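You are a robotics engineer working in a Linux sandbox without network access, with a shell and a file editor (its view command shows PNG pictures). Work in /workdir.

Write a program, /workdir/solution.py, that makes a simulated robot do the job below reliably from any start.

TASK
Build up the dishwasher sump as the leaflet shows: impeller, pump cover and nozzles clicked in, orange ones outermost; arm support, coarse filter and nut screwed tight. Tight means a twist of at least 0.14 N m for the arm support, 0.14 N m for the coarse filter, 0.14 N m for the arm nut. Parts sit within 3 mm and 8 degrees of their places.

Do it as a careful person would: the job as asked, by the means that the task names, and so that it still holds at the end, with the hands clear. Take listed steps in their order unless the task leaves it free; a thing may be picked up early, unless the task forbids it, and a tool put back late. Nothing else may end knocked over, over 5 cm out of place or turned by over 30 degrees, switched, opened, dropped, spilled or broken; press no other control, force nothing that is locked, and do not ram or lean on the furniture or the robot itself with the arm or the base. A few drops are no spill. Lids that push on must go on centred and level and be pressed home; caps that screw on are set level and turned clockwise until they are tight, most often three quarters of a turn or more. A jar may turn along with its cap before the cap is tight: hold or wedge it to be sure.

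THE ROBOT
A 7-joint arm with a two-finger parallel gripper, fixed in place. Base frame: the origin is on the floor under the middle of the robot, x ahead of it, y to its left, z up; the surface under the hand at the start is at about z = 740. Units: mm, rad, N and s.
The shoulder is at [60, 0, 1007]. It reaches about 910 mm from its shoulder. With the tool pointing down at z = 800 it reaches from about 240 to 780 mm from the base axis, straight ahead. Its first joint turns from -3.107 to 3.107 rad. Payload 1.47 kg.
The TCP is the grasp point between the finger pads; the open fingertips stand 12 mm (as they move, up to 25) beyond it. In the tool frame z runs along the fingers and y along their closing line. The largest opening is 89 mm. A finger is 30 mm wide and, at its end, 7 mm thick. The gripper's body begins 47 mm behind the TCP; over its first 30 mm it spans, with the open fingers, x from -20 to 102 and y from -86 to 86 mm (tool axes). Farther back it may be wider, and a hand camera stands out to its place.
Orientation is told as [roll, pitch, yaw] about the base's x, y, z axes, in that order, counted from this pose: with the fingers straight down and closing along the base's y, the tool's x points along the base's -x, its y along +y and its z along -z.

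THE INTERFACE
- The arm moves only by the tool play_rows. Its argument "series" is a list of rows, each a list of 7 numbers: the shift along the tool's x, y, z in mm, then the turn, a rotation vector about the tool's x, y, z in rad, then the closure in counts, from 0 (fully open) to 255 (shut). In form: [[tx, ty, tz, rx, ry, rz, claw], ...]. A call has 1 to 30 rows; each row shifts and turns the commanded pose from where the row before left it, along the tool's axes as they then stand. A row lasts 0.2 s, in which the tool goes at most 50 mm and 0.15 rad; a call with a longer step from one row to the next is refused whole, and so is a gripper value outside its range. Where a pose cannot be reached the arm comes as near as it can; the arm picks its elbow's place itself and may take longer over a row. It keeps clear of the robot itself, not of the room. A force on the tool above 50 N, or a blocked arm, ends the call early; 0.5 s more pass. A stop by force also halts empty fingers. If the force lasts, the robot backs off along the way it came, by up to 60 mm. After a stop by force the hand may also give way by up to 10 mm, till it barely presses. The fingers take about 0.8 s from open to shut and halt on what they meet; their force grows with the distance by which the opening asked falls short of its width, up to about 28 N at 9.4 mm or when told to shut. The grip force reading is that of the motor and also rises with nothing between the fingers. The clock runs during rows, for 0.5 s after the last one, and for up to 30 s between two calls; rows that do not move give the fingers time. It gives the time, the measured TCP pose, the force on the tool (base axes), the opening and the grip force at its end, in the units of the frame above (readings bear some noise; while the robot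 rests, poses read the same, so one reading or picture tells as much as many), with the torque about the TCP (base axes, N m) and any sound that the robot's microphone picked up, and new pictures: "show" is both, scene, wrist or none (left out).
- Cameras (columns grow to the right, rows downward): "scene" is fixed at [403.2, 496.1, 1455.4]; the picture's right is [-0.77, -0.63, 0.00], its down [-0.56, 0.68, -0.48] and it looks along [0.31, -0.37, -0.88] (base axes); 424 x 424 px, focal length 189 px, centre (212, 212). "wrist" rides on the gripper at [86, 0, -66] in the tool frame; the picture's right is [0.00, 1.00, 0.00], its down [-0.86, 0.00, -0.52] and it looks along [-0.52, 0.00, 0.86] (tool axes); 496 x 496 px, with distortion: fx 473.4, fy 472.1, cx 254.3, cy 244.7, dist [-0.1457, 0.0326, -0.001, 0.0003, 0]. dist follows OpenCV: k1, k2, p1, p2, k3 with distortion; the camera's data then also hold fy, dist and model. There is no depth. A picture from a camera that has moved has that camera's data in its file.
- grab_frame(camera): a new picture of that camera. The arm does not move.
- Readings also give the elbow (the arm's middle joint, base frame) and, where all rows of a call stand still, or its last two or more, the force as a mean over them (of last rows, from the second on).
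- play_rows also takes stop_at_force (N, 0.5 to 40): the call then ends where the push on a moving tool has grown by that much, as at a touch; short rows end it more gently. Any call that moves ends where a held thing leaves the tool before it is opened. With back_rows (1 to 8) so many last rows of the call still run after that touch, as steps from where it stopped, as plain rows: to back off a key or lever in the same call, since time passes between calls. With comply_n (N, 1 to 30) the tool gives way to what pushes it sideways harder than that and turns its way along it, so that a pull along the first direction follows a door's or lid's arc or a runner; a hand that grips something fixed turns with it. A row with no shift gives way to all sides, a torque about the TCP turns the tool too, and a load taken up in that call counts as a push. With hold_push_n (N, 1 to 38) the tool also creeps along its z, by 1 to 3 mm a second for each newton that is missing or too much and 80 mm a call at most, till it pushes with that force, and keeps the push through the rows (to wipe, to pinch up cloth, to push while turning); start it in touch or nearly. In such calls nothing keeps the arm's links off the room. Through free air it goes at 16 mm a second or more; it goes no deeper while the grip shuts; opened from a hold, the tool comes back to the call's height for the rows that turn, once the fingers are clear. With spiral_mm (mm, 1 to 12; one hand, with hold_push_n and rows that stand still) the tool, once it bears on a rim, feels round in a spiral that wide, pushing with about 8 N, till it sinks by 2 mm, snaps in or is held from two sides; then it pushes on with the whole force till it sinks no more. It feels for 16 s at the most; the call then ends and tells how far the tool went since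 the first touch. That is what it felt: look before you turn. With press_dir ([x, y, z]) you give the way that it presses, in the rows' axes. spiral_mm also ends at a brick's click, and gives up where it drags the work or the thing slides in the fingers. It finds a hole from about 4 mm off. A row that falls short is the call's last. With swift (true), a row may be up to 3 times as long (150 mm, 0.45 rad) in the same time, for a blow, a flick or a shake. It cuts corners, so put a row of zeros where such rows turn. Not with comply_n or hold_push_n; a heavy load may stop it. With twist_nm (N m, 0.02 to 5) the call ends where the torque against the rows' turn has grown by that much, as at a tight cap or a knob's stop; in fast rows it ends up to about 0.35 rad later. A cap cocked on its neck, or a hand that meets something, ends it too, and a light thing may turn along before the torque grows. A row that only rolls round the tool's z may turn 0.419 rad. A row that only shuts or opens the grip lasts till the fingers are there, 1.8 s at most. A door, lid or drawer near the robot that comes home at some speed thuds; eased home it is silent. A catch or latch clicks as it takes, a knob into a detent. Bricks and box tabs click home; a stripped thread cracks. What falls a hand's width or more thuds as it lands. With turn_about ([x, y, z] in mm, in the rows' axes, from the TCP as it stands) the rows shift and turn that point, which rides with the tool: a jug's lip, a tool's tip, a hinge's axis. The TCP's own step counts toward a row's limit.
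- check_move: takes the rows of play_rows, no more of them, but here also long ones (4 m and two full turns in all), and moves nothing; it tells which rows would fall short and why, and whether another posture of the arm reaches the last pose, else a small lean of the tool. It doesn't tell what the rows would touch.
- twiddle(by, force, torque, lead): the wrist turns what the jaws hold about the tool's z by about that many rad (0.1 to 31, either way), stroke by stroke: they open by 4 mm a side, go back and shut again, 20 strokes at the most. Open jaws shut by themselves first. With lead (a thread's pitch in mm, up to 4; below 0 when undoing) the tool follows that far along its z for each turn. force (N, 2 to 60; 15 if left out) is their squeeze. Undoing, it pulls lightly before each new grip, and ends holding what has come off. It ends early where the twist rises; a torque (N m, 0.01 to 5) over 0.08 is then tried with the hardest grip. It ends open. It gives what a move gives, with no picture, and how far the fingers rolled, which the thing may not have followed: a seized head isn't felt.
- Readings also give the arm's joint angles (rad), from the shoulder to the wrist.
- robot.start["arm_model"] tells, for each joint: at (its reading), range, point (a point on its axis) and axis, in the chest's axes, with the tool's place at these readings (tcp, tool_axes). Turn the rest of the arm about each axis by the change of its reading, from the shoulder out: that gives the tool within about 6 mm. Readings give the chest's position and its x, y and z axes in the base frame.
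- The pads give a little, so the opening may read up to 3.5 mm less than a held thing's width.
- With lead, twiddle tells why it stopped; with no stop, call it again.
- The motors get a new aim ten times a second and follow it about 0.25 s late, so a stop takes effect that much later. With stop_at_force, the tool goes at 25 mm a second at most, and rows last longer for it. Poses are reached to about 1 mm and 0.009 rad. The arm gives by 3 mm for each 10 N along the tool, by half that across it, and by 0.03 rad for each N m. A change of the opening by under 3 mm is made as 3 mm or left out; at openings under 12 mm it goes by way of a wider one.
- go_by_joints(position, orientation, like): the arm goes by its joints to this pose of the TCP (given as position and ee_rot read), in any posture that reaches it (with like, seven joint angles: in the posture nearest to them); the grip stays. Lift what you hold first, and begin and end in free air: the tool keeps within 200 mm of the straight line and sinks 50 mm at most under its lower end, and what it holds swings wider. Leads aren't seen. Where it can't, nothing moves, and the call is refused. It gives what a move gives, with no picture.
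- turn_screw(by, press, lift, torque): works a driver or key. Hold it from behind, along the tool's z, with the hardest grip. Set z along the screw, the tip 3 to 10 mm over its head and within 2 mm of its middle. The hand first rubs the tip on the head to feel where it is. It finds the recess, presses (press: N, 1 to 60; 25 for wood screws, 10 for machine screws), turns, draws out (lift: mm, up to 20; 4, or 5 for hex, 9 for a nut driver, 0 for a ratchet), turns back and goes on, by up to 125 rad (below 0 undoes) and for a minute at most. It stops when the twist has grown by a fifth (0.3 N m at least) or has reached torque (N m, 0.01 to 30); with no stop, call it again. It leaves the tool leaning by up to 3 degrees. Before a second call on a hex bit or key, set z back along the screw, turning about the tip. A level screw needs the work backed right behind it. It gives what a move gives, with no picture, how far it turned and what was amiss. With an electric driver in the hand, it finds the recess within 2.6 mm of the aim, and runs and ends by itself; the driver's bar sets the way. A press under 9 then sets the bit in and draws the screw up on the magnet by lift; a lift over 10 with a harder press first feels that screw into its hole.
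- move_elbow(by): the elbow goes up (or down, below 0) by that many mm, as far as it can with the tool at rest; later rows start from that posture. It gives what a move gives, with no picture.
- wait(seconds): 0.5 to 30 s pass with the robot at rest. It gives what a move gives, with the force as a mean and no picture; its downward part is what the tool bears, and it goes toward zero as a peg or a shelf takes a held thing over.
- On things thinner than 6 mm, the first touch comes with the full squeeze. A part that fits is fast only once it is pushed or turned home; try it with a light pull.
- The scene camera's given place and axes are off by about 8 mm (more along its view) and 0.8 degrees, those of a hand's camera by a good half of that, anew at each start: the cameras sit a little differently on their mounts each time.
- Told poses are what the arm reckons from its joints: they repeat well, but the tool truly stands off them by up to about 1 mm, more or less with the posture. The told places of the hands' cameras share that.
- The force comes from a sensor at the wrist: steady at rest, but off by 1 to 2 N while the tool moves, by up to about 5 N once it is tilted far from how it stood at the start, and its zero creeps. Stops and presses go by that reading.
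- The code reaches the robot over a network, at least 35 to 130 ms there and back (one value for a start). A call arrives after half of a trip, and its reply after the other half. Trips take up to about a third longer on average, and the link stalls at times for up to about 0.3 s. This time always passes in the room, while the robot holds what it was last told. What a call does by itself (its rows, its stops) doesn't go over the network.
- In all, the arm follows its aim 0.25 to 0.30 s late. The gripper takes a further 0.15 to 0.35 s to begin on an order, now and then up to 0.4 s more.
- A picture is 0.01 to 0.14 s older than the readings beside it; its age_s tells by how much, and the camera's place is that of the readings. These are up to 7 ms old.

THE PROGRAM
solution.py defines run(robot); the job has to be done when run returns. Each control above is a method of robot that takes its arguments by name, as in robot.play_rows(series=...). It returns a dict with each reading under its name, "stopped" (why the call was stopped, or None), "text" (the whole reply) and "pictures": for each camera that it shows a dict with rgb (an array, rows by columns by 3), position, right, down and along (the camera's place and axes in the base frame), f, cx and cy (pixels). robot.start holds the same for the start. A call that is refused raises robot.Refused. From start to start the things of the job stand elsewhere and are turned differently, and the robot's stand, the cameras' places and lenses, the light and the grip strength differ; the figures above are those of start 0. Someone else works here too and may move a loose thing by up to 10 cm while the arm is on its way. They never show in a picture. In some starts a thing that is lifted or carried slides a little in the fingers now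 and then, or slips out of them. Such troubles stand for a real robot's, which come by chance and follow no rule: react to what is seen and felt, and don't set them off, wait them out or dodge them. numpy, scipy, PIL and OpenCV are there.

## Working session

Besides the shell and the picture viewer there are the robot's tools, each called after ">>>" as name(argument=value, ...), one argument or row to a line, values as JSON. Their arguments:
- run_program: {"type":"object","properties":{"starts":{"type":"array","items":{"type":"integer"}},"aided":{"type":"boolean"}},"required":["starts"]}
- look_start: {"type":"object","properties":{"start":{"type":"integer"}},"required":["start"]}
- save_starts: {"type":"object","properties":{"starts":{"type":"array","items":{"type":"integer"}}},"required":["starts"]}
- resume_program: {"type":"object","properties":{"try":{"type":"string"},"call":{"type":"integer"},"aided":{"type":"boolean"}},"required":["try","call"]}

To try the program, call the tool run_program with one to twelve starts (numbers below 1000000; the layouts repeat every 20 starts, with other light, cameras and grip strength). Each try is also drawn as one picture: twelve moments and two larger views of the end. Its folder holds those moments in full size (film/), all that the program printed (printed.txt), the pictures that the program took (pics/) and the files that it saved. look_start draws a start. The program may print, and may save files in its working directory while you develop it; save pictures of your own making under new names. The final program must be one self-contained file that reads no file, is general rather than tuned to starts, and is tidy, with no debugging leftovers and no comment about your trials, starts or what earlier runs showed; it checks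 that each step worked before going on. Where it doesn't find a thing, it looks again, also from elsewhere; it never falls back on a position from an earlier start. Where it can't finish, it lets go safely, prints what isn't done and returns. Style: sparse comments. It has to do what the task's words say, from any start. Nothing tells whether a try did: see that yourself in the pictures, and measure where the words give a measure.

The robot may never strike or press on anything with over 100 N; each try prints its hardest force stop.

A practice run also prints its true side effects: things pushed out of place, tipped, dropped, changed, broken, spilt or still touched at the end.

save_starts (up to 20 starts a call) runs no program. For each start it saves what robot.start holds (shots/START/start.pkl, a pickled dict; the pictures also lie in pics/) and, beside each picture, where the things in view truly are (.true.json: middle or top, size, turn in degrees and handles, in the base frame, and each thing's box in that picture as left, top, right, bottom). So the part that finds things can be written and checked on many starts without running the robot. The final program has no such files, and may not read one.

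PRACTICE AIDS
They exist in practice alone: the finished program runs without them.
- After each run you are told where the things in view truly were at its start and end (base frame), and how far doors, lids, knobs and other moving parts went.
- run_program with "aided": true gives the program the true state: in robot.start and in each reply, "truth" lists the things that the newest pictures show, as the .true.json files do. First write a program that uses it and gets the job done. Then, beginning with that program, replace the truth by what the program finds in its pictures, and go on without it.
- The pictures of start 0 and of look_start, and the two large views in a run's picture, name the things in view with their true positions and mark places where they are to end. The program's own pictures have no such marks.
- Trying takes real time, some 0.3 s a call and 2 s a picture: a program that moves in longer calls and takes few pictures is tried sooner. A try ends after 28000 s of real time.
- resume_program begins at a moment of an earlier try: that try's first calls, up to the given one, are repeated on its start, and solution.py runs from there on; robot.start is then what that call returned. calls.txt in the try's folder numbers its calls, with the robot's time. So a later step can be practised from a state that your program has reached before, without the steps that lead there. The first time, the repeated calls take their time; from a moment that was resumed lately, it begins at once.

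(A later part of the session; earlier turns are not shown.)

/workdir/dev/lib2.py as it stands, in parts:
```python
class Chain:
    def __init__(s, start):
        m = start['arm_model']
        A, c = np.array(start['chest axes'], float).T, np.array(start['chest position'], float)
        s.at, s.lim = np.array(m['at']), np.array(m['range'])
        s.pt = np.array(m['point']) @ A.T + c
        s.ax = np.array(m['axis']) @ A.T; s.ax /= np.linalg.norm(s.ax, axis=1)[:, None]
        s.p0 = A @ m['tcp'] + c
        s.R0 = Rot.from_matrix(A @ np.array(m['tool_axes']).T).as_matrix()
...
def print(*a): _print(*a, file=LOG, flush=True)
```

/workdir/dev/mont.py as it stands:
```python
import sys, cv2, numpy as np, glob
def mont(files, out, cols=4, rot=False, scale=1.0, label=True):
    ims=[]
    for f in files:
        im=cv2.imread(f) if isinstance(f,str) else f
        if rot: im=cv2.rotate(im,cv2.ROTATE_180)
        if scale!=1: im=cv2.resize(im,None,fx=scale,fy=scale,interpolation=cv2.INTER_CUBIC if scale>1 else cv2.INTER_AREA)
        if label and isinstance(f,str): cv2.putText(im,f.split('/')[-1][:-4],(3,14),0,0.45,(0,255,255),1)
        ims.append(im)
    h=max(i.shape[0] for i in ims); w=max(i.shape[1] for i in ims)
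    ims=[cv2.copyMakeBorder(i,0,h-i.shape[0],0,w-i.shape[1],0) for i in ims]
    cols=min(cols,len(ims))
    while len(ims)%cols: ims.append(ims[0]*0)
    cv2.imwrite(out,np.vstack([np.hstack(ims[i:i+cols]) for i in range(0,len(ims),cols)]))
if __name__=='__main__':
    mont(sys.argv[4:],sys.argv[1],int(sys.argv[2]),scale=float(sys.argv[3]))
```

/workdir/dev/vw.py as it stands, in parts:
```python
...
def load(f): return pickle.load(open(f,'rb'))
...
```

View /workdir/tmp/b.png

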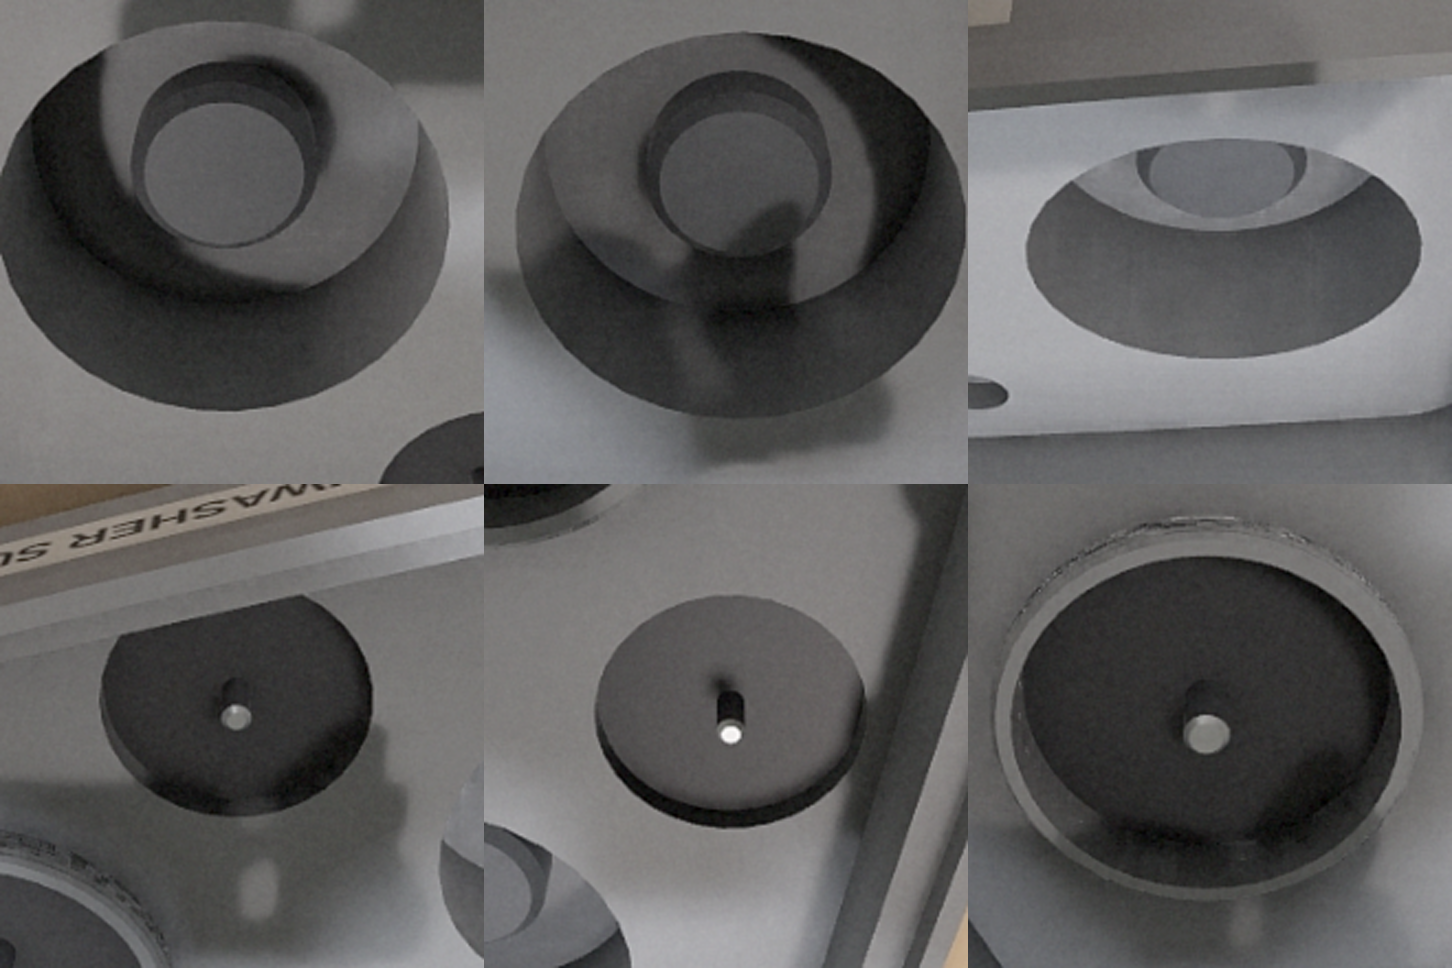

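```bash
cd /workdir
cat > dev/vis.py <<'EOF'
import numpy as np, cv2, pickle
from scipy.spatial.transform import Rotation as Rot
def rv(v): return Rot.from_rotvec(v).as_matrix()
def rz(a): return rv([0, 0, a])
CAM_P = np.array([86.46, 0, -65.7])
CAM_R = np.array([[0, 1, 0], [-0.856, 0, -0.517], [-0.517, 0, 0.856]]).T
class View:
    def __init__(s, d, src='cam'):
        pic = d['pic']; s.d = d
        s.rgb = pic['rgb']
        s.K = np.array([pic['f'], pic['fy'], pic['cx'], pic['cy']]); s.dist = np.array(pic['dist'], float)
        s.R = Rot.from_matrix(np.array([pic['right'], pic['down'], pic['along']]).T).as_matrix(); s.p = np.array(pic['position'], float)
        if src == 'tcp': s.R = Rot.from_matrix(d['R'] @ CAM_R).as_matrix(); s.p = d['p'] + d['R'] @ CAM_P
        a = np.sqrt(cv2.GaussianBlur(s.rgb.astype(np.float32), (0, 0), 0.6) + 4)
        L = a.mean(2)
        s.img = np.dstack([L, 1.5 * (a[..., 0] - a[..., 2]), 1.5 * (a[..., 1] - L)]).astype(np.float32)
        s.mask = np.ones(L.shape, np.uint8)
        cv2.fillPoly(s.mask, [np.array([[0, 300], [70, 310], [100, 410], [70, 496], [0, 496]]), np.array([[496, 300], [435, 310], [410, 410], [430, 496], [496, 496]])], 0)
    def pose(s, m): return s.p + s.R @ m[:3], s.R @ rv(m[3:6] / 200)
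    def project(s, P, m):
        p, R = s.pose(m)
        c = (P - p) @ R
        x, y = c[..., 0] / c[..., 2], c[..., 1] / c[..., 2]
        r2 = np.minimum(x * x + y * y, 1.0); k1, k2, p1, p2, _ = s.dist
        K = s.K
        if len(m) > 6: K = K + np.array([m[6], m[6], m[7], m[8]]); k1 = k1 + m[9] / 100
        g = 1 + k1 * r2 + k2 * r2 * r2
        return np.stack([K[0] * (x * g + 2 * p1 * x * y + p2 * (r2 + 2 * x * x)) + K[2], K[1] * (y * g + p1 * (r2 + 2 * y * y) + 2 * p2 * x * y) + K[3]], -1)
    def hit(s, uv, z, m):
        p, R = s.pose(m)
        n = cv2.undistortPoints(np.array(uv, float).reshape(-1, 1, 2), np.array([[s.K[0], 0, s.K[2]], [0, s.K[1], s.K[3]], [0, 0, 1]]), s.dist)[:, 0]
        d = np.c_[n, np.ones(len(n))] @ R.T
        return p + d * ((z - p[2]) / d[:, 2])[:, None]
    def edges(s, uv, n, reach, sigma):
        t = np.arange(-reach - 1, reach + 1.01, 0.5)
        g = uv[:, None] + n[:, None] * t[None, :, None]
        side = n[:, None, ::-1] * [1, -1]
        prof = sum(cv2.remap(s.img, (g + side * k).astype(np.float32), None, cv2.INTER_LINEAR, borderMode=cv2.BORDER_REPLICATE) for k in (-1, 0, 1)) / 3
        e = np.linalg.norm(prof[:, 2:] - prof[:, :-2], axis=2); t = t[1:-1]
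        a, b, c = e[:, :-2], e[:, 1:-1], e[:, 2:]
        pos = t[1:-1] + 0.25 * (a - c) / np.minimum(a - 2 * b + c, -1e-6)
        w = np.where((b >= a) & (b > c), np.sqrt(b) * np.exp(-0.5 * (t[1:-1] / sigma) ** 2), 0)
        i = np.arange(len(uv)); j = w.argmax(1)
        return np.where(w[i, j] > 0, pos[i, j], 0), np.where(w[i, j] > 0, b[i, j], 0)
def circle(x, y, z, r, n=None):
    n = n or 48
    a = np.arange(n) * 2 * np.pi / n; c, s = np.cos(a), np.sin(a)
    return np.c_[x + r * c, y + r * s, z + 0 * a, -s, c, 0 * a]
def line(a, b, n):
    a, b = np.array(a, float), np.array(b, float); t = (np.arange(n) + .5)[:, None] / n
    return np.c_[a + (b - a) * t, np.tile((b - a) / np.linalg.norm(b - a), (n, 1))]
def rect(L, W, z, rc, n=24, x0=0, y0=0):
    out = [line((-L / 2 + rc, s * W / 2, z), (L / 2 - rc, s * W / 2, z), n) for s in (-1, 1)] + [line((s * L / 2, -W / 2 + rc, z), (s * L / 2, W / 2 - rc, z), n * 2 // 3) for s in (-1, 1)]
    c = circle(0, 0, z, rc, 24)[1::2]; c[:, :2] += np.sign(c[:, :2]) * [L / 2 - rc, W / 2 - rc]
    E = np.vstack(out + [c]); E[:, :2] += [x0, y0]; return E
def drum(eye, r, z0, z1, n=10, x=0, y=0):
    d = np.hypot(eye[0] - x, eye[1] - y); b = np.arctan2(eye[1] - y, eye[0] - x); o = np.arccos(min(1, r / d))
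    return np.vstack([line((x + r * np.cos(b + s * o), y + r * np.sin(b + s * o), z0), (x + r * np.cos(b + s * o), y + r * np.sin(b + s * o), z1), n) for s in (-1, 1)])
def rbox(P, L, W, rc):
    d = np.abs(P[..., :2]) - [L / 2 - rc, W / 2 - rc]
    return np.hypot(*np.moveaxis(np.maximum(d, 0), -1, 0)) + np.minimum(d.max(-1), 0) - rc
STEPS = np.cumsum(np.linspace(0.8, 5, 60))
def visible(E, eye, solid):
    d = eye - E[:, :3]; d /= np.linalg.norm(d, axis=1)[:, None]
    return ~solid(E[:, None, :3] + d[:, None] * STEPS[None, :, None]).any(1)
def measure(views, model, G, free, m, freem=False, sched=(8, 5, 3, 2, 1.5, 1.2, 1.0, 1.0), show=None, perview=0, verbose=True):
    """model(G, eye_local) -> (edges dict, solid); G holds pose keys x y z yaw tilt"""
    G = dict(G); m = np.array(m, float); nm = len(m) if freem else 0
    dv = np.zeros((len(views), 6))
    def frame(G): return np.array([G['x'], G['y'], G['z']]), rz(np.radians(G['yaw'])) @ rv([0, np.radians(G.get('tilt', 0)), 0]) @ rz(np.radians(G.get('roll', 0)))
    def mv(m, i): mm = m.copy(); mm[:6] += dv[i]; return mm
    def pts(G, v, m):
        p, R = frame(G); eye = (v.pose(m)[0] - p) @ R
        E, solid = model(G, eye); return E, solid, eye, p, R
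    def proj(G, v, m):
        E, _, _, p, R = pts(G, v, m); return v.project(np.vstack(list(E.values()))[:, :3] @ R.T + p, m)
    for sg in sched:
        nx = len(free) + nm; N = nx + (6 * len(views) if perview else 0)
        H = np.eye(N) * 1e-2; g = np.zeros(N); stats = {}; ims = []
        for i, v in enumerate(views):
            mi = mv(m, i)
            Ed, solid, eye, p, R = pts(G, v, mi); E = np.vstack(list(Ed.values())); lab = np.concatenate([[k] * len(e) for k, e in Ed.items()])
            W = E[:, :3] @ R.T + p; uv = v.project(W, mi); t = v.project(W + 0.3 * E[:, 3:] @ R.T, mi) - uv
            n = t[:, ::-1] * [1, -1] / np.linalg.norm(t, axis=1)[:, None]
            ok = visible(E, eye, solid) & (uv > 6).all(1) & (uv < 490).all(1) & (((W - v.p) @ v.R)[:, 2] > 30)
            ok[ok] &= v.mask[uv[ok, 1].astype(int), uv[ok, 0].astype(int)] > 0
            if not ok.any(): continue
            d, st = v.edges(uv[ok], n[ok], int(2 * sg + 1), sg)
            w = np.minimum(st / 0.3, 1) ** 2 / (1 + (d / (0.5 * sg)) ** 2)
            J = np.zeros((ok.sum(), N))
            for j, k in enumerate(free): J[:, j] = ((proj({**G, k: G[k] + 0.05}, v, mi) - uv) * n)[ok].sum(1) / 0.05
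            Jm = np.stack([((v.project(W, mi + np.eye(len(m))[j] * 0.05) - uv) * n)[ok].sum(1) / 0.05 for j in range(len(m))], 1)
            if freem: J[:, len(free):nx] = Jm
            if perview:
                J[:, nx + 6 * i:nx + 6 * i + 6] = Jm[:, :6]
                sl = slice(nx + 6 * i, nx + 6 * i + 6); H[sl, sl] += np.eye(6) * perview; g[sl] -= perview * dv[i]
            H += J.T @ (J * w[:, None]); g += J.T @ (w * d)
            for k in set(lab[ok]): q = lab[ok] == k; stats.setdefault(k, []).append(np.c_[d[q], st[q]])
            if show and sg == sched[-1]:
                im = cv2.resize((255 * (v.rgb[..., ::-1] / 255.) ** .7).astype(np.uint8), None, fx=3, fy=3, interpolation=cv2.INTER_CUBIC)
                for u, dd, ss in zip(uv[ok], d, st): cv2.circle(im, tuple(np.round((u + .5) * 3 - .5).astype(int)), 1, (0, 255, 0) if abs(dd) < .7 and ss > .12 else (0, 0, 255), -1)
                lo, hi = np.maximum(uv[ok].min(0) - 12, 0) * 3, (uv[ok].max(0) + 12) * 3
                c = im[int(lo[1]):int(hi[1]), int(lo[0]):int(hi[0])]; f = show[1] / max(c.shape[:2]); ims.append(cv2.resize(c, None, fx=f, fy=f, interpolation=cv2.INTER_AREA))
        x = np.linalg.solve(H, g)
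        for j, k in enumerate(free): G[k] += x[j]
        if freem: m += x[len(free):nx]
        if perview: dv += x[nx:].reshape(-1, 6)
    if verbose:
        print(' '.join('%s=%.2f' % (k, G[k]) for k in free), '| m', np.round(m, 2))
        print('   ', ' '.join('%s:%.2f/%.2f' % (k, np.median(np.abs(np.vstack(a)[:, 0])), np.median(np.vstack(a)[:, 1])) for k, a in stats.items()))
    if show:
        from mont import mont
        mont([ims[i] for i in show[3] if i < len(ims)] if len(show) > 3 else ims, show[0], show[2])
    return G, m, dv
def loadviews(pats, src='cam'):
    import glob
    return [View(pickle.load(open(f, 'rb')), src) for p in pats for f in sorted(glob.glob(p))]
EOF
cat > dev/m_sump.py <<'EOF'
from vis import *
np.set_printoptions(suppress=True, linewidth=200)
def sump(G, eye):
    g = type('G', (), G)
    E = dict(rim=rect(g.L, g.W, g.H, g.rc), rimi=rect(g.L - 2 * g.t, g.W - 2 * g.t, g.H, g.rc - g.t), ledge=rect(g.L - 2 * g.t2, g.W - 2 * g.t2, g.zl, g.rl), floor=rect(g.L - 2 * g.t2, g.W - 2 * g.t2, g.zf, g.rl),
             well=circle(g.wx, 0, g.zf, g.wr), wellb=circle(g.wx, 0, g.wz, g.wr), pump=circle(g.px, g.py, g.zf, g.pr), valve=circle(g.vx, g.vy, g.zf, g.vr, 24),
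             necko=circle(g.nx, 0, g.nz, g.no), necki=circle(g.nx, 0, g.nz, g.ni))
    if 'bz' in G:
        E.update(boss=circle(g.wx, 0, g.bz, g.br), boss2=circle(g.wx, 0, g.bz2, g.br2), pin=circle(g.nx, 0, g.pinz, g.pinr, 12), shaft=circle(g.px, g.py, g.sz, g.sr, 12),
                 pumpb=circle(g.px, g.py, g.pz, g.pr), neckb=circle(g.nx, 0, g.nb, g.ni), valveb=circle(g.vx, g.vy, g.vz, g.vr, 24))
    def solid(P):
        d = rbox(P, g.L, g.W, g.rc); h = np.where(d > -.3, 0, np.where(d > -g.t + .3, g.H, np.where(d > -g.t2 + .3, g.zl, g.zf)))
        R = lambda x, y: np.hypot(P[..., 0] - x, P[..., 1] - y)
        h = np.where(R(g.wx, 0) < g.wr + .3, g.wz, h); h = np.where(R(g.px, g.py) < g.pr + .3, G.get('pz', 30), h); h = np.where(R(g.vx, g.vy) < g.vr + .3, G.get('vz', 30), h)
        h = np.where(R(g.nx, 0) < g.no - .3, g.nz, h); h = np.where(R(g.nx, 0) < g.ni + .3, G.get('nb', 40), h)
        if 'bz' in G: h = np.where(R(g.wx, 0) < g.br2 - .3, g.bz2, h); h = np.where(R(g.wx, 0) < g.br - .3, g.bz, h)
        return P[..., 2] < h - .3
    return E, solid
if __name__ == '__main__':
    V = loadviews(['/workdir/runs/006_start1/%s_?.pkl' % n for n in ('sump', 'wellA', 'wellB', 'pump', 'vhole')])
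    v = V[0]; m = np.zeros(6)
    for nme, uv in dict(well=[(85,228),(209,228)], neck=[(296,248),(412,248)], pump=[(209,314),(282,314)], valve=[(246,158),(277,158)]).items():
        P = (v.hit(uv, 783, m) - [517, 29, 740]) @ rz(np.radians(-93)); print(nme, P.mean(0), np.linalg.norm(P[0] - P[1]))
    G = dict(x=517, y=29, z=740, yaw=-93, L=280, W=180, H=73, rc=26, t=4.5, t2=12, zl=66, rl=16, zf=42, wx=-62, wr=38, wz=8, px=0, py=-48, pr=23.5, vx=0, vy=48, vr=10, nx=65, nz=54, no=36.5, ni=33.5)
    G, m, _ = measure(V, sump, G, ['x', 'y', 'yaw'], m, True, (14, 10, 8, 6, 4))
    G, m, _ = measure(V, sump, G, [k for k in G if k not in ('z', 'H')], m, True, (8, 6, 6, 4, 4, 3, 2, 1.5), show=('/workdir/tmp/a.png', 750, 2, (0, 3, 8, 16)))
    pickle.dump((G, m), open('/workdir/tmp/sump0.pkl', 'wb'))
EOF
cd dev; time python3 m_sump.py
```

```text
well [-70.56061882   3.05297665  43.        ] 82.50826441611177
neck [66.27232683  5.70287592 43.        ] 76.92021913687418
pump [  0.42619662 -45.32046976  43.        ] 47.562257231754465
valve [-0.95528412 57.14786553 43.        ] 20.210429639707964
x=517.81 y=28.91 yaw=-92.56 | m [ 0.28  3.07  2.41 -0.72  0.37  1.15]
    pump:1.91/2.10 valve:2.21/1.03 well:2.03/0.96 ledge:1.13/1.28 necko:1.63/0.69 floor:1.05/1.23 rim:1.11/1.39 necki:2.25/1.83 rimi:0.94/1.72 wellb:1.75/0.39
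x=517.93 y=28.45 yaw=-92.61 L=280.22 W=180.01 rc=30.23 t=4.15 t2=11.08 zl=65.89 rl=19.22 zf=41.90 wx=-69.95 wr=40.74 wz=4.33 px=0.04 py=-49.96 pr=23.78 vx=-0.03 vy=52.01 vr=9.85 nx=65.04 nz=49.92 no=33.85 ni=33.85 | m [0.68 5.34 2.08 0.64 0.07 1.56]
    pump:0.37/2.13 valve:0.35/1.84 well:0.34/1.98 ledge:0.43/1.34 necko:0.35/2.34 floor:0.40/1.24 rim:0.46/1.36 necki:0.35/2.34 rimi:0.45/1.71 wellb:0.35/1.34
real	0m8.150s
user	0m8.121s
sys	0m0.302s
```

View /workdir/tmp/a.png

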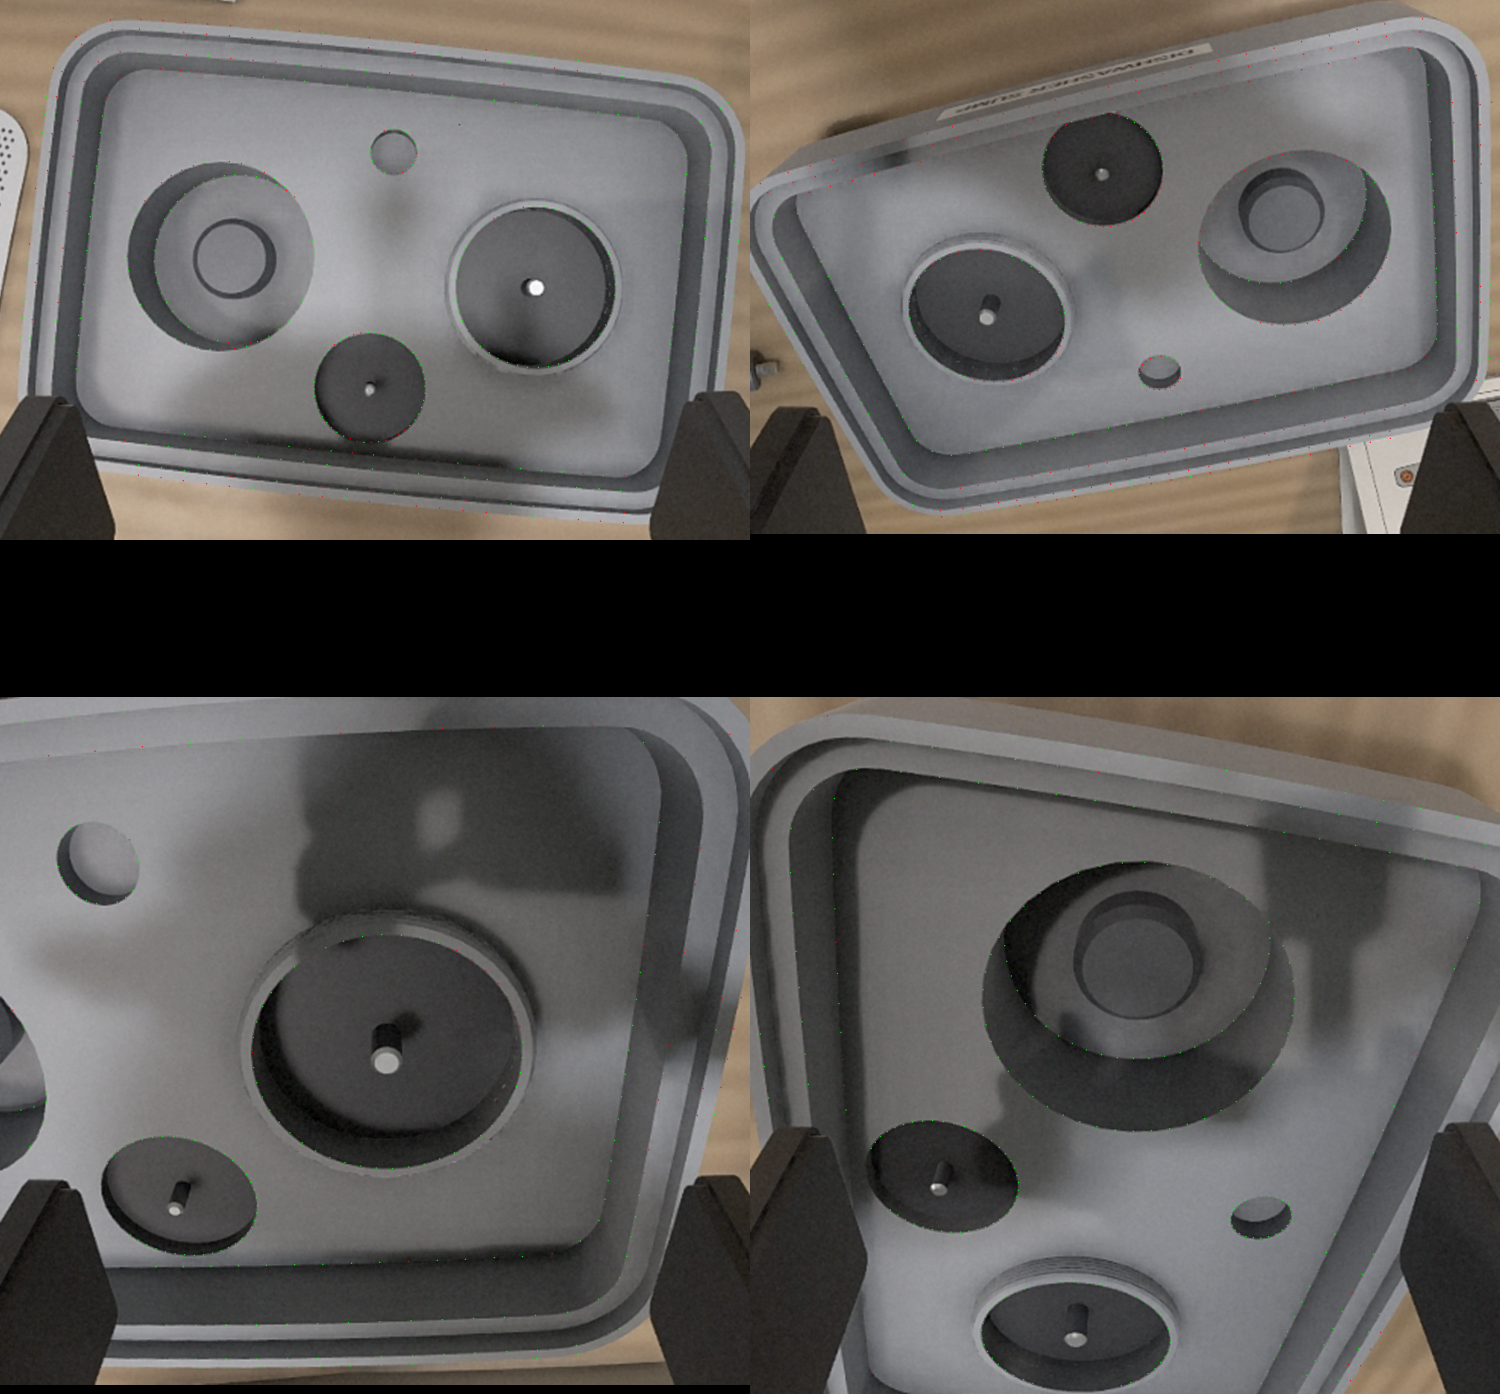

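```bash
cd /workdir/dev; cat > t1.py <<'EOF'
from m_sump import *
G, m = pickle.load(open('/workdir/tmp/sump0.pkl', 'rb'))
G.update(no=37.2, bz=16, br=16, bz2=12, br2=18.5, pinz=52, pinr=3.3, sz=49, sr=2, pz=35, nb=36, vz=35)
pats=['/workdir/runs/006_start1/%s_?.pkl' % n for n in ('sump', 'wellA', 'wellB', 'pump', 'vhole')]
for src in ('tcp','cam'):
    V = loadviews(pats, src)
    G1, m1, _ = measure(V, sump, G, ['x','y','yaw','bz','br','bz2','br2','pinz','pinr','sz','sr','pz','nb','vz'], m, True, (6,5,4,4,3,3,2, 2, 1.5))
G2, m2, dv = measure(V, sump, G1, [k for k in G if k not in ('z', 'H')], m1, True, (2,1.5,1.5,1,1,1), perview=10, show=('/workdir/tmp/a.png', 750, 2, (8, 16)))
print(np.round(dv.std(0),2))
G3, m3, dv = measure(V, sump, G2, [k for k in G if k not in ('z', 'H')], np.r_[m2,0,0,0,0], True, (2,1.5,1.5,1,1,1), perview=10)
print(np.round(dv.std(0),2))
pickle.dump((G2, m2), open('/workdir/tmp/sump1.pkl', 'wb'))
EOF
python3 t1.py
```

```text
x=517.62 y=28.67 yaw=-92.65 bz=18.14 br=16.04 bz2=14.56 br2=19.05 pinz=48.80 pinr=3.87 sz=46.86 sr=1.80 pz=36.31 nb=36.20 vz=34.29 | m [0.55 5.33 2.11 0.56 0.15 1.68]
    pump:0.33/2.13 floor:0.39/1.23 ledge:0.34/1.35 necki:0.32/2.33 boss2:0.48/1.02 necko:0.97/0.53 shaft:0.56/2.17 rim:0.39/1.36 pumpb:0.42/1.28 neckb:0.38/0.65 valveb:0.40/1.35 wellb:0.39/1.35 rimi:0.36/1.73 valve:0.37/1.84 boss:0.39/1.11 well:0.37/1.99 pin:0.57/2.33
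x=517.93 y=28.46 yaw=-92.61 bz=18.00 br=16.04 bz2=12.80 br2=19.48 pinz=48.70 pinr=3.82 sz=46.07 sr=2.17 pz=36.16 nb=36.15 vz=34.20 | m [0.64 5.34 2.08 0.63 0.09 1.52]
    pump:0.37/2.13 floor:0.41/1.23 ledge:0.43/1.34 necki:0.35/2.33 boss2:0.79/1.10 necko:0.94/0.54 shaft:0.86/2.30 rim:0.46/1.36 pumpb:0.46/1.27 neckb:0.42/0.67 valveb:0.47/1.37 wellb:0.34/1.34 rimi:0.45/1.73 valve:0.35/1.83 boss:0.38/1.12 well:0.34/1.98 pin:0.65/2.32
x=517.81 y=28.60 yaw=-92.62 L=279.87 W=179.97 rc=30.21 t=4.14 t2=11.08 zl=65.95 rl=19.16 zf=42.04 wx=-69.93 wr=40.72 wz=4.47 px=0.01 py=-49.96 pr=23.77 vx=-0.02 vy=51.94 vr=9.85 nx=64.93 nz=50.01 no=36.58 ni=33.82 bz=18.05 br=16.02 bz2=14.95 br2=18.97 pinz=48.85 pinr=3.97 sz=45.96 sr=2.48 pz=36.32 nb=36.23 vz=34.30 | m [0.63 5.55 2.17 0.76 0.08 1.62]
    pump:0.11/2.13 floor:0.13/1.24 ledge:0.09/1.34 necki:0.09/2.34 boss2:0.18/0.95 necko:0.12/0.54 shaft:0.25/2.20 rim:0.13/1.36 pumpb:0.20/1.18 neckb:0.19/0.65 valveb:0.13/1.34 wellb:0.15/1.35 rimi:0.09/1.74 valve:0.11/1.85 boss:0.09/1.11 well:0.11/2.00 pin:0.33/2.30
[0.13 0.12 0.15 0.18 0.11 0.09]
x=517.80 y=28.59 yaw=-92.61 L=279.70 W=179.87 rc=30.21 t=4.14 t2=11.09 zl=65.97 rl=19.14 zf=42.10 wx=-69.86 wr=40.69 wz=4.59 px=0.01 py=-49.92 pr=23.75 vx=-0.02 vy=51.89 vr=9.84 nx=64.88 nz=50.07 no=36.55 ni=33.79 bz=18.16 br=16.00 bz2=15.12 br2=18.94 pinz=48.92 pinr=3.97 sz=46.03 sr=2.48 pz=36.40 nb=36.30 vz=34.38 | m [ 0.56  5.53  1.99  0.85 -0.12  1.6   0.67 -0.62 -0.37  0.04]
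    pump:0.11/2.13 floor:0.11/1.23 ledge:0.09/1.34 necki:0.09/2.33 boss2:0.15/0.93 necko:0.12/0.54 shaft:0.26/2.19 rim:0.12/1.36 pumpb:0.20/1.18 neckb:0.20/0.65 valveb:0.13/1.33 wellb:0.14/1.35 rimi:0.09/1.74 valve:0.11/1.84 boss:0.08/1.11 well:0.10/2.00 pin:0.31/2.30
[0.14 0.12 0.16 0.18 0.11 0.09]
```

```bash
cd /workdir/dev
cat > m_parts.py <<'EOF'
from vis import *
import sys
np.set_printoptions(suppress=True, linewidth=200)
_, m = pickle.load(open('/workdir/tmp/sump1.pkl', 'rb'))
def inpoly(r, z, poly):
    ins = np.zeros(r.shape, bool)
    for (a, b), (c, d) in zip(poly, poly[1:] + poly[:1]):
        if b != d: ins ^= ((b > z) != (d > z)) & (r < a + (z - b) * (c - a) / (d - b))
    return ins
def lathe(prof, edges, drums=(), extra=None):
    def model(G, eye):
        poly = eval(prof, {}, dict(G)); E = {}
        for i in edges: E['c%d' % i] = circle(0, 0, poly[i][1], poly[i][0], int(np.clip(poly[i][0] * 3, 16, 64)))
        for i in drums: E['d%d' % i] = drum(eye, poly[i][0], poly[i][1], poly[i + 1][1])
        if extra: E.update(extra(G))
        def solid(P):
            r = np.hypot(P[..., 0], P[..., 1]); z = P[..., 2]
            return inpoly(r + .2, z, poly) & inpoly(np.abs(r - .2), z, poly) & inpoly(r, z + .2, poly) & inpoly(r, z - .2, poly)
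        return E, solid
    return model
A = '/workdir/runs/006_start1/%s_?.pkl'; B = '/workdir/runs/007_start1/%s_?.pkl'
P = dict(
 valve=(A, (368,-286), lathe('[(0,0),(R,0),(R,h),(r,h),(r,H-c),(r-c,H),(0,H)]', (1,2,4,5), (1,3)), dict(R=9.5,h=7,r=6,H=24,c=1.2)),
 disc=(A, (379,-210), lathe('[(ri,0),(R,0),(R,h),(r,h),(r,H-c),(r-c,H),(ri,H)]', (1,2,3,4,5,6), (3,), lambda G: dict(h1=circle(G['a']*np.cos(G['b1']/50),G['a']*np.sin(G['b1']/50),G['h'],G['hr'],20),h2=circle(G['a']*np.cos(G['b2']/50),G['a']*np.sin(G['b2']/50),G['h'],G['hr'],20))), dict(R=32.5,h=4,r=9,H=16,c=1,ri=4.5,a=21,hr=7,b1=0,b2=100)),
 imp=(A, (424,-302), lathe('[(ri,0),(R,0),(R,h),(r,h),(r,H-c),(r-c,H),(ri,H)]', (1,2,4,5,6), (3,)), dict(R=19.5,h=2,r=7,H=18,c=1,ri=2.9)),
 cover=(B, (273,-213), lathe('[(0,0),(R,0),(R,H-c),(R-c,H),(0,H)]', (1,2,3), (1,)), dict(R=23.5,H=25,c=1.3)),
 nozzle=(B, (361,180), lathe('[(0,0),(r,0),(r,h),(R,h),(R,h2),(r2,H),(ri,H),(0,H)]', (1,3,4,5,6), (1,3)), dict(r=5,h=6,R=8.3,h2=16,r2=6,H=19,ri=2)),
 ring=(B, (365,439), lathe('[(ri,0),(R,0),(R,H),(ri+c,H),(ri,H-c)]', (0,1,2,3,4), (1,)), dict(ri=10.4,R=18,H=10,c=.8)),
 washer=(B, (293,442), lathe('[(ri,0),(R,0),(R,H),(ri+c,H),(ri,H-c)]', (0,1,2,3,4), (1,)), dict(ri=10.5,R=16,H=8,c=.8)),
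 nut=(B, (400,585), lathe('[(0,0),(R,0),(R,h),(r,h),(r2,H),(0,H)]', (1,3,4), (1,)), dict(R=15.3,h=14,r=14.7,r2=13.3,H=17)),
 fine=(B, (648,-330), lathe('[(ri,0),(r,0),(r,h),(R,h),(R,H),(ri,H)]', (1,3,4,5), (1,)), dict(ri=35,r=38,R=40,h=79,H=86)),
)
for name in sys.argv[1:]:
    pat, xy, model, G = P[name]; free = list(G)
    V = loadviews([pat % name], 'tcp')
    G.update(x=xy[0], y=xy[1], z=740, yaw=97 if name == 'disc' else 0)
    if name == 'disc':
        v = V[0]
        for k, uv in (('b1', (254-90+233/1.6, 158+147/1.6)), ('b2', (254-90+77/1.6, 158+177/1.6))):
            q = (v.hit([uv], 744, m)[0] - [379, -210, 0]) @ rz(np.radians(97)); G[k] = np.arctan2(q[1], q[0]) * 50; print(k, np.degrees(G[k] / 50), np.hypot(q[0], q[1]))
    print('==', name, len(V))
    G, _, _ = measure(V, model, G, ['x', 'y'], m, False, (5, 4, 3, 2), verbose=False)
    G, _, dv = measure(V, model, G, ['x', 'y'] + free, m, False, (3, 2.5, 2, 2, 1.5, 1.5, 1, 1), perview=30, show=('/workdir/tmp/f_%s.png' % name, 330, 3, (0, 2, len(V) - 1)))
EOF
python3 m_parts.py valve disc imp cover nozzle ring washer nut fine; cd ..; python3 dev/mont.py tmp/a.png 2 1 tmp/f_{valve,disc,imp,cover,nozzle,nut,fine,ring}.png
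```

```text
== valve 7Traceback (most recent call last):
  File "/workdir/dev/m_parts.py", line 43, in <module>
    G, _, dv = measure(V, model, G, ['x', 'y'] + free, m, False, (3, 2.5, 2, 2, 1.5, 1.5, 1, 1), perview=30, show=('/workdir/tmp/f_%s.png' % name, 330, 3, (0, 2, len(V) - 1)))
               ~~~~~~~^^^^^^^^^^^^^^^^^^^^^^^^^^^^^^^^^^^^^^^^^^^^^^^^^^^^^^^^^^^^^^^^^^^^^^^^^^^^^^^^^^^^^^^^^^^^^^^^^^^^^^^^^^^^^^^^^^^^^^^^^^^^^^^^^^^^^^^^^^^^^^^^^^^^^^^^^
  File "/workdir/dev/vis.py", line 91, in measure
    for j, k in enumerate(free): J[:, j] = ((proj({**G, k: G[k] + 0.05}, v, mi) - uv) * n)[ok].sum(1) / 0.05
                                             ~~~~~~~~~~~~~~~~~~~~~~~~~~~~~~~~~~~^~~~
ValueError: operands could not be broadcast together with shapes (130,2) (128,2) 
[ WARN:0@0.007] global loadsave.cpp:275 findDecoder imread_('tmp/f_valve.png'): can't open/read file: check file path/integrity
[ WARN:0@0.007] global loadsave.cpp:275 findDecoder imread_('tmp/f_disc.png'): can't open/read file: check file path/integrity
[ WARN:0@0.007] global loadsave.cpp:275 findDecoder imread_('tmp/f_imp.png'): can't open/read file: check file path/integrity
[ WARN:0@0.007] global loadsave.cpp:275 findDecoder imread_('tmp/f_cover.png'): can't open/read file: check file path/integrity
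[ WARN:0@0.007] global loadsave.cpp:275 findDecoder imread_('tmp/f_nozzle.png'): can't open/read file: check file path/integrity
[ WARN:0@0.007] global loadsave.cpp:275 findDecoder imread_('tmp/f_nut.png'): can't open/read file: check file path/integrity
[ WARN:0@0.007] global loadsave.cpp:275 findDecoder imread_('tmp/f_fine.png'): can't open/read file: check file path/integrity
[ WARN:0@0.007] global loadsave.cpp:275 findDecoder imread_('tmp/f_ring.png'): can't open/read file: check file path/integrity
Traceback (most recent call last):
  File "/workdir/dev/mont.py", line 16, in <module>
    mont(sys.argv[4:],sys.argv[1],int(sys.argv[2]),scale=float(sys.argv[3]))
    ~~~~^^^^^^^^^^^^^^^^^^^^^^^^^^^^^^^^^^^^^^^^^^^^^^^^^^^^^^^^^^^^^^^^^^^^
  File "/workdir/dev/mont.py", line 10, in mont
    h=max(i.shape[0] for i in ims); w=max(i.shape[1] for i in ims)
  File "/workdir/dev/mont.py", line 10, in <genexpr>
    h=max(i.shape[0] for i in ims); w=max(i.shape[1] for i in ims)
          ^^^^^^^
AttributeError: 'NoneType' object has no attribute 'shape'
```

View /workdir/tmp/a.png

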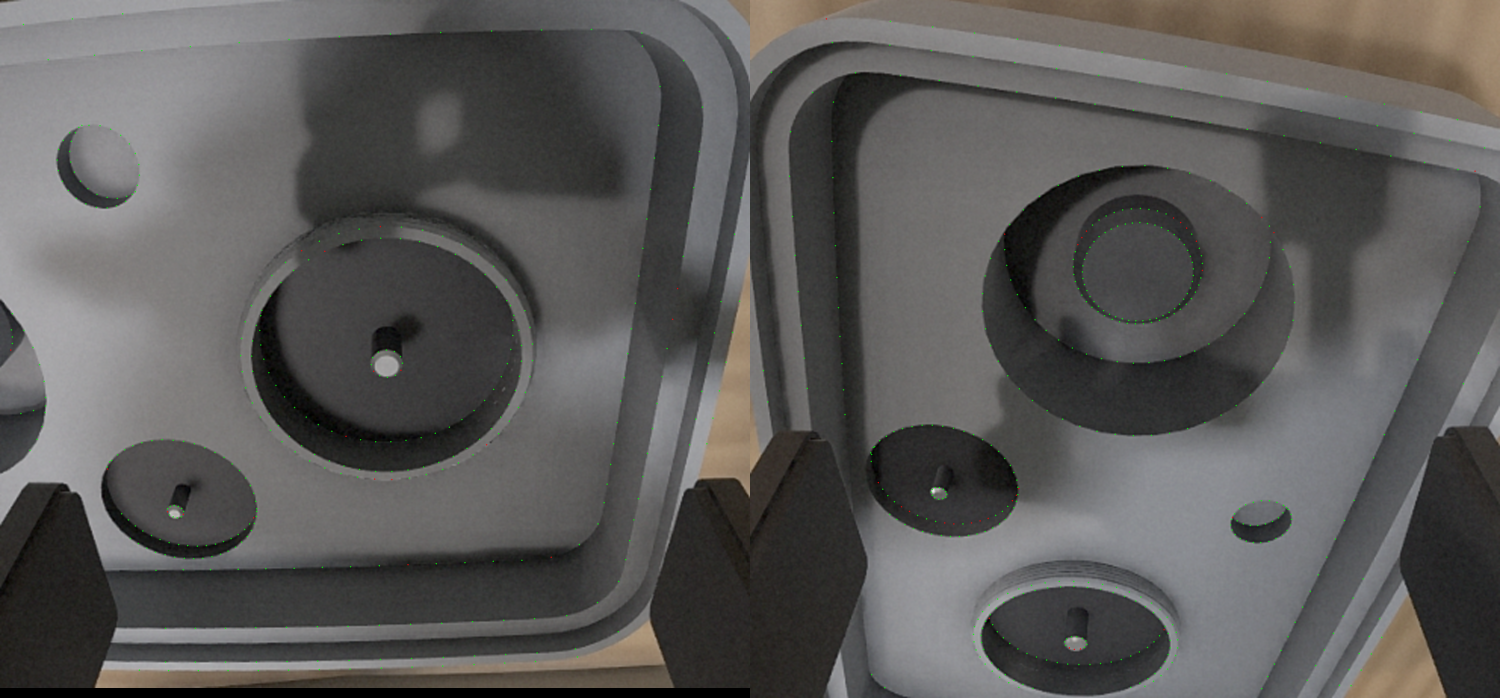

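```bash
cd /workdir/dev; sed -i 's/, int(np.clip(poly\[i\]\[0\] \* 3, 16, 64)))/, 40)/' m_parts.py; python3 m_parts.py valve disc imp cover nozzle ring washer nut fine | sed 's/| m.*//' && cd .. && python3 dev/mont.py tmp/a.png 2 1 tmp/f_{valve,disc,imp,cover,nozzle,nut,fine,ring}.png
```

```text
== valve 7
x=367.91 y=-286.64 R=9.27 h=6.36 r=6.00 H=23.13 c=1.49 
    c2:0.14/1.57 c1:0.52/1.70 d3:0.21/1.02 c4:0.14/1.43 d1:0.25/1.60 c5:0.22/0.74
b1 121.92951614612167 21.705118461100547
b2 0.32341346527556314 19.66681216648808
== disc 7
x=378.98 y=-211.18 R=32.48 h=3.82 r=9.00 H=15.85 c=1.00 ri=4.42 a=20.98 hr=6.85 b1=104.55 b2=-0.24 
    c2:0.09/1.20 d3:0.27/0.42 c3:0.22/0.78 c4:0.16/0.75 h2:0.07/1.66 c6:0.11/2.50 h1:0.09/1.61 c5:0.15/0.44 c1:0.15/1.16
== imp 7
x=424.06 y=-303.08 R=19.53 h=2.23 r=7.05 H=17.65 c=1.02 ri=2.81 
    c2:0.18/1.55 c1:0.39/1.32 d3:0.38/0.69 c4:0.14/0.80 c6:0.08/2.98 c5:0.14/0.63
== cover 5
x=272.97 y=-213.32 R=23.34 H=24.34 c=1.42 
    d1:0.20/1.03 c3:0.27/0.96 c2:0.23/1.25 c1:0.18/0.95
== nozzle 7
x=362.06 y=179.94 r=4.79 h=6.68 R=8.44 h2=15.61 r2=6.01 H=18.97 ri=1.76 
    d3:0.38/1.99 c3:0.22/1.51 c4:0.18/2.15 c6:0.12/1.78 c5:0.24/0.83 c1:1.49/1.37 d1:0.63/1.16
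== ring 7
x=366.20 y=438.83 ri=10.42 R=17.98 H=9.42 c=0.99 
    c2:0.34/1.92 c3:0.37/0.73 c4:0.14/2.21 d1:0.27/1.44 c0:0.67/0.85 c1:0.24/0.61
== washer 7
x=293.62 y=442.88 ri=10.48 R=15.93 H=7.26 c=0.93 
    c2:0.40/1.17 c3:0.33/0.63 c4:0.24/0.95 d1:0.25/0.98 c0:0.49/1.09 c1:0.23/1.35
== nut 7
x=400.95 y=584.87 R=15.72 h=11.54 r=15.12 r2=13.02 H=14.73 
    d1:0.54/1.99 c3:0.48/1.86 c4:0.24/0.83 c1:1.19/1.43
== fine 6
x=647.82 y=-330.99 ri=35.86 r=38.71 R=39.87 h=75.64 H=85.46 
    c4:0.91/1.51 c5:0.50/1.73 c1:0.86/0.96 c3:0.52/0.61 d1:0.55/0.75
```

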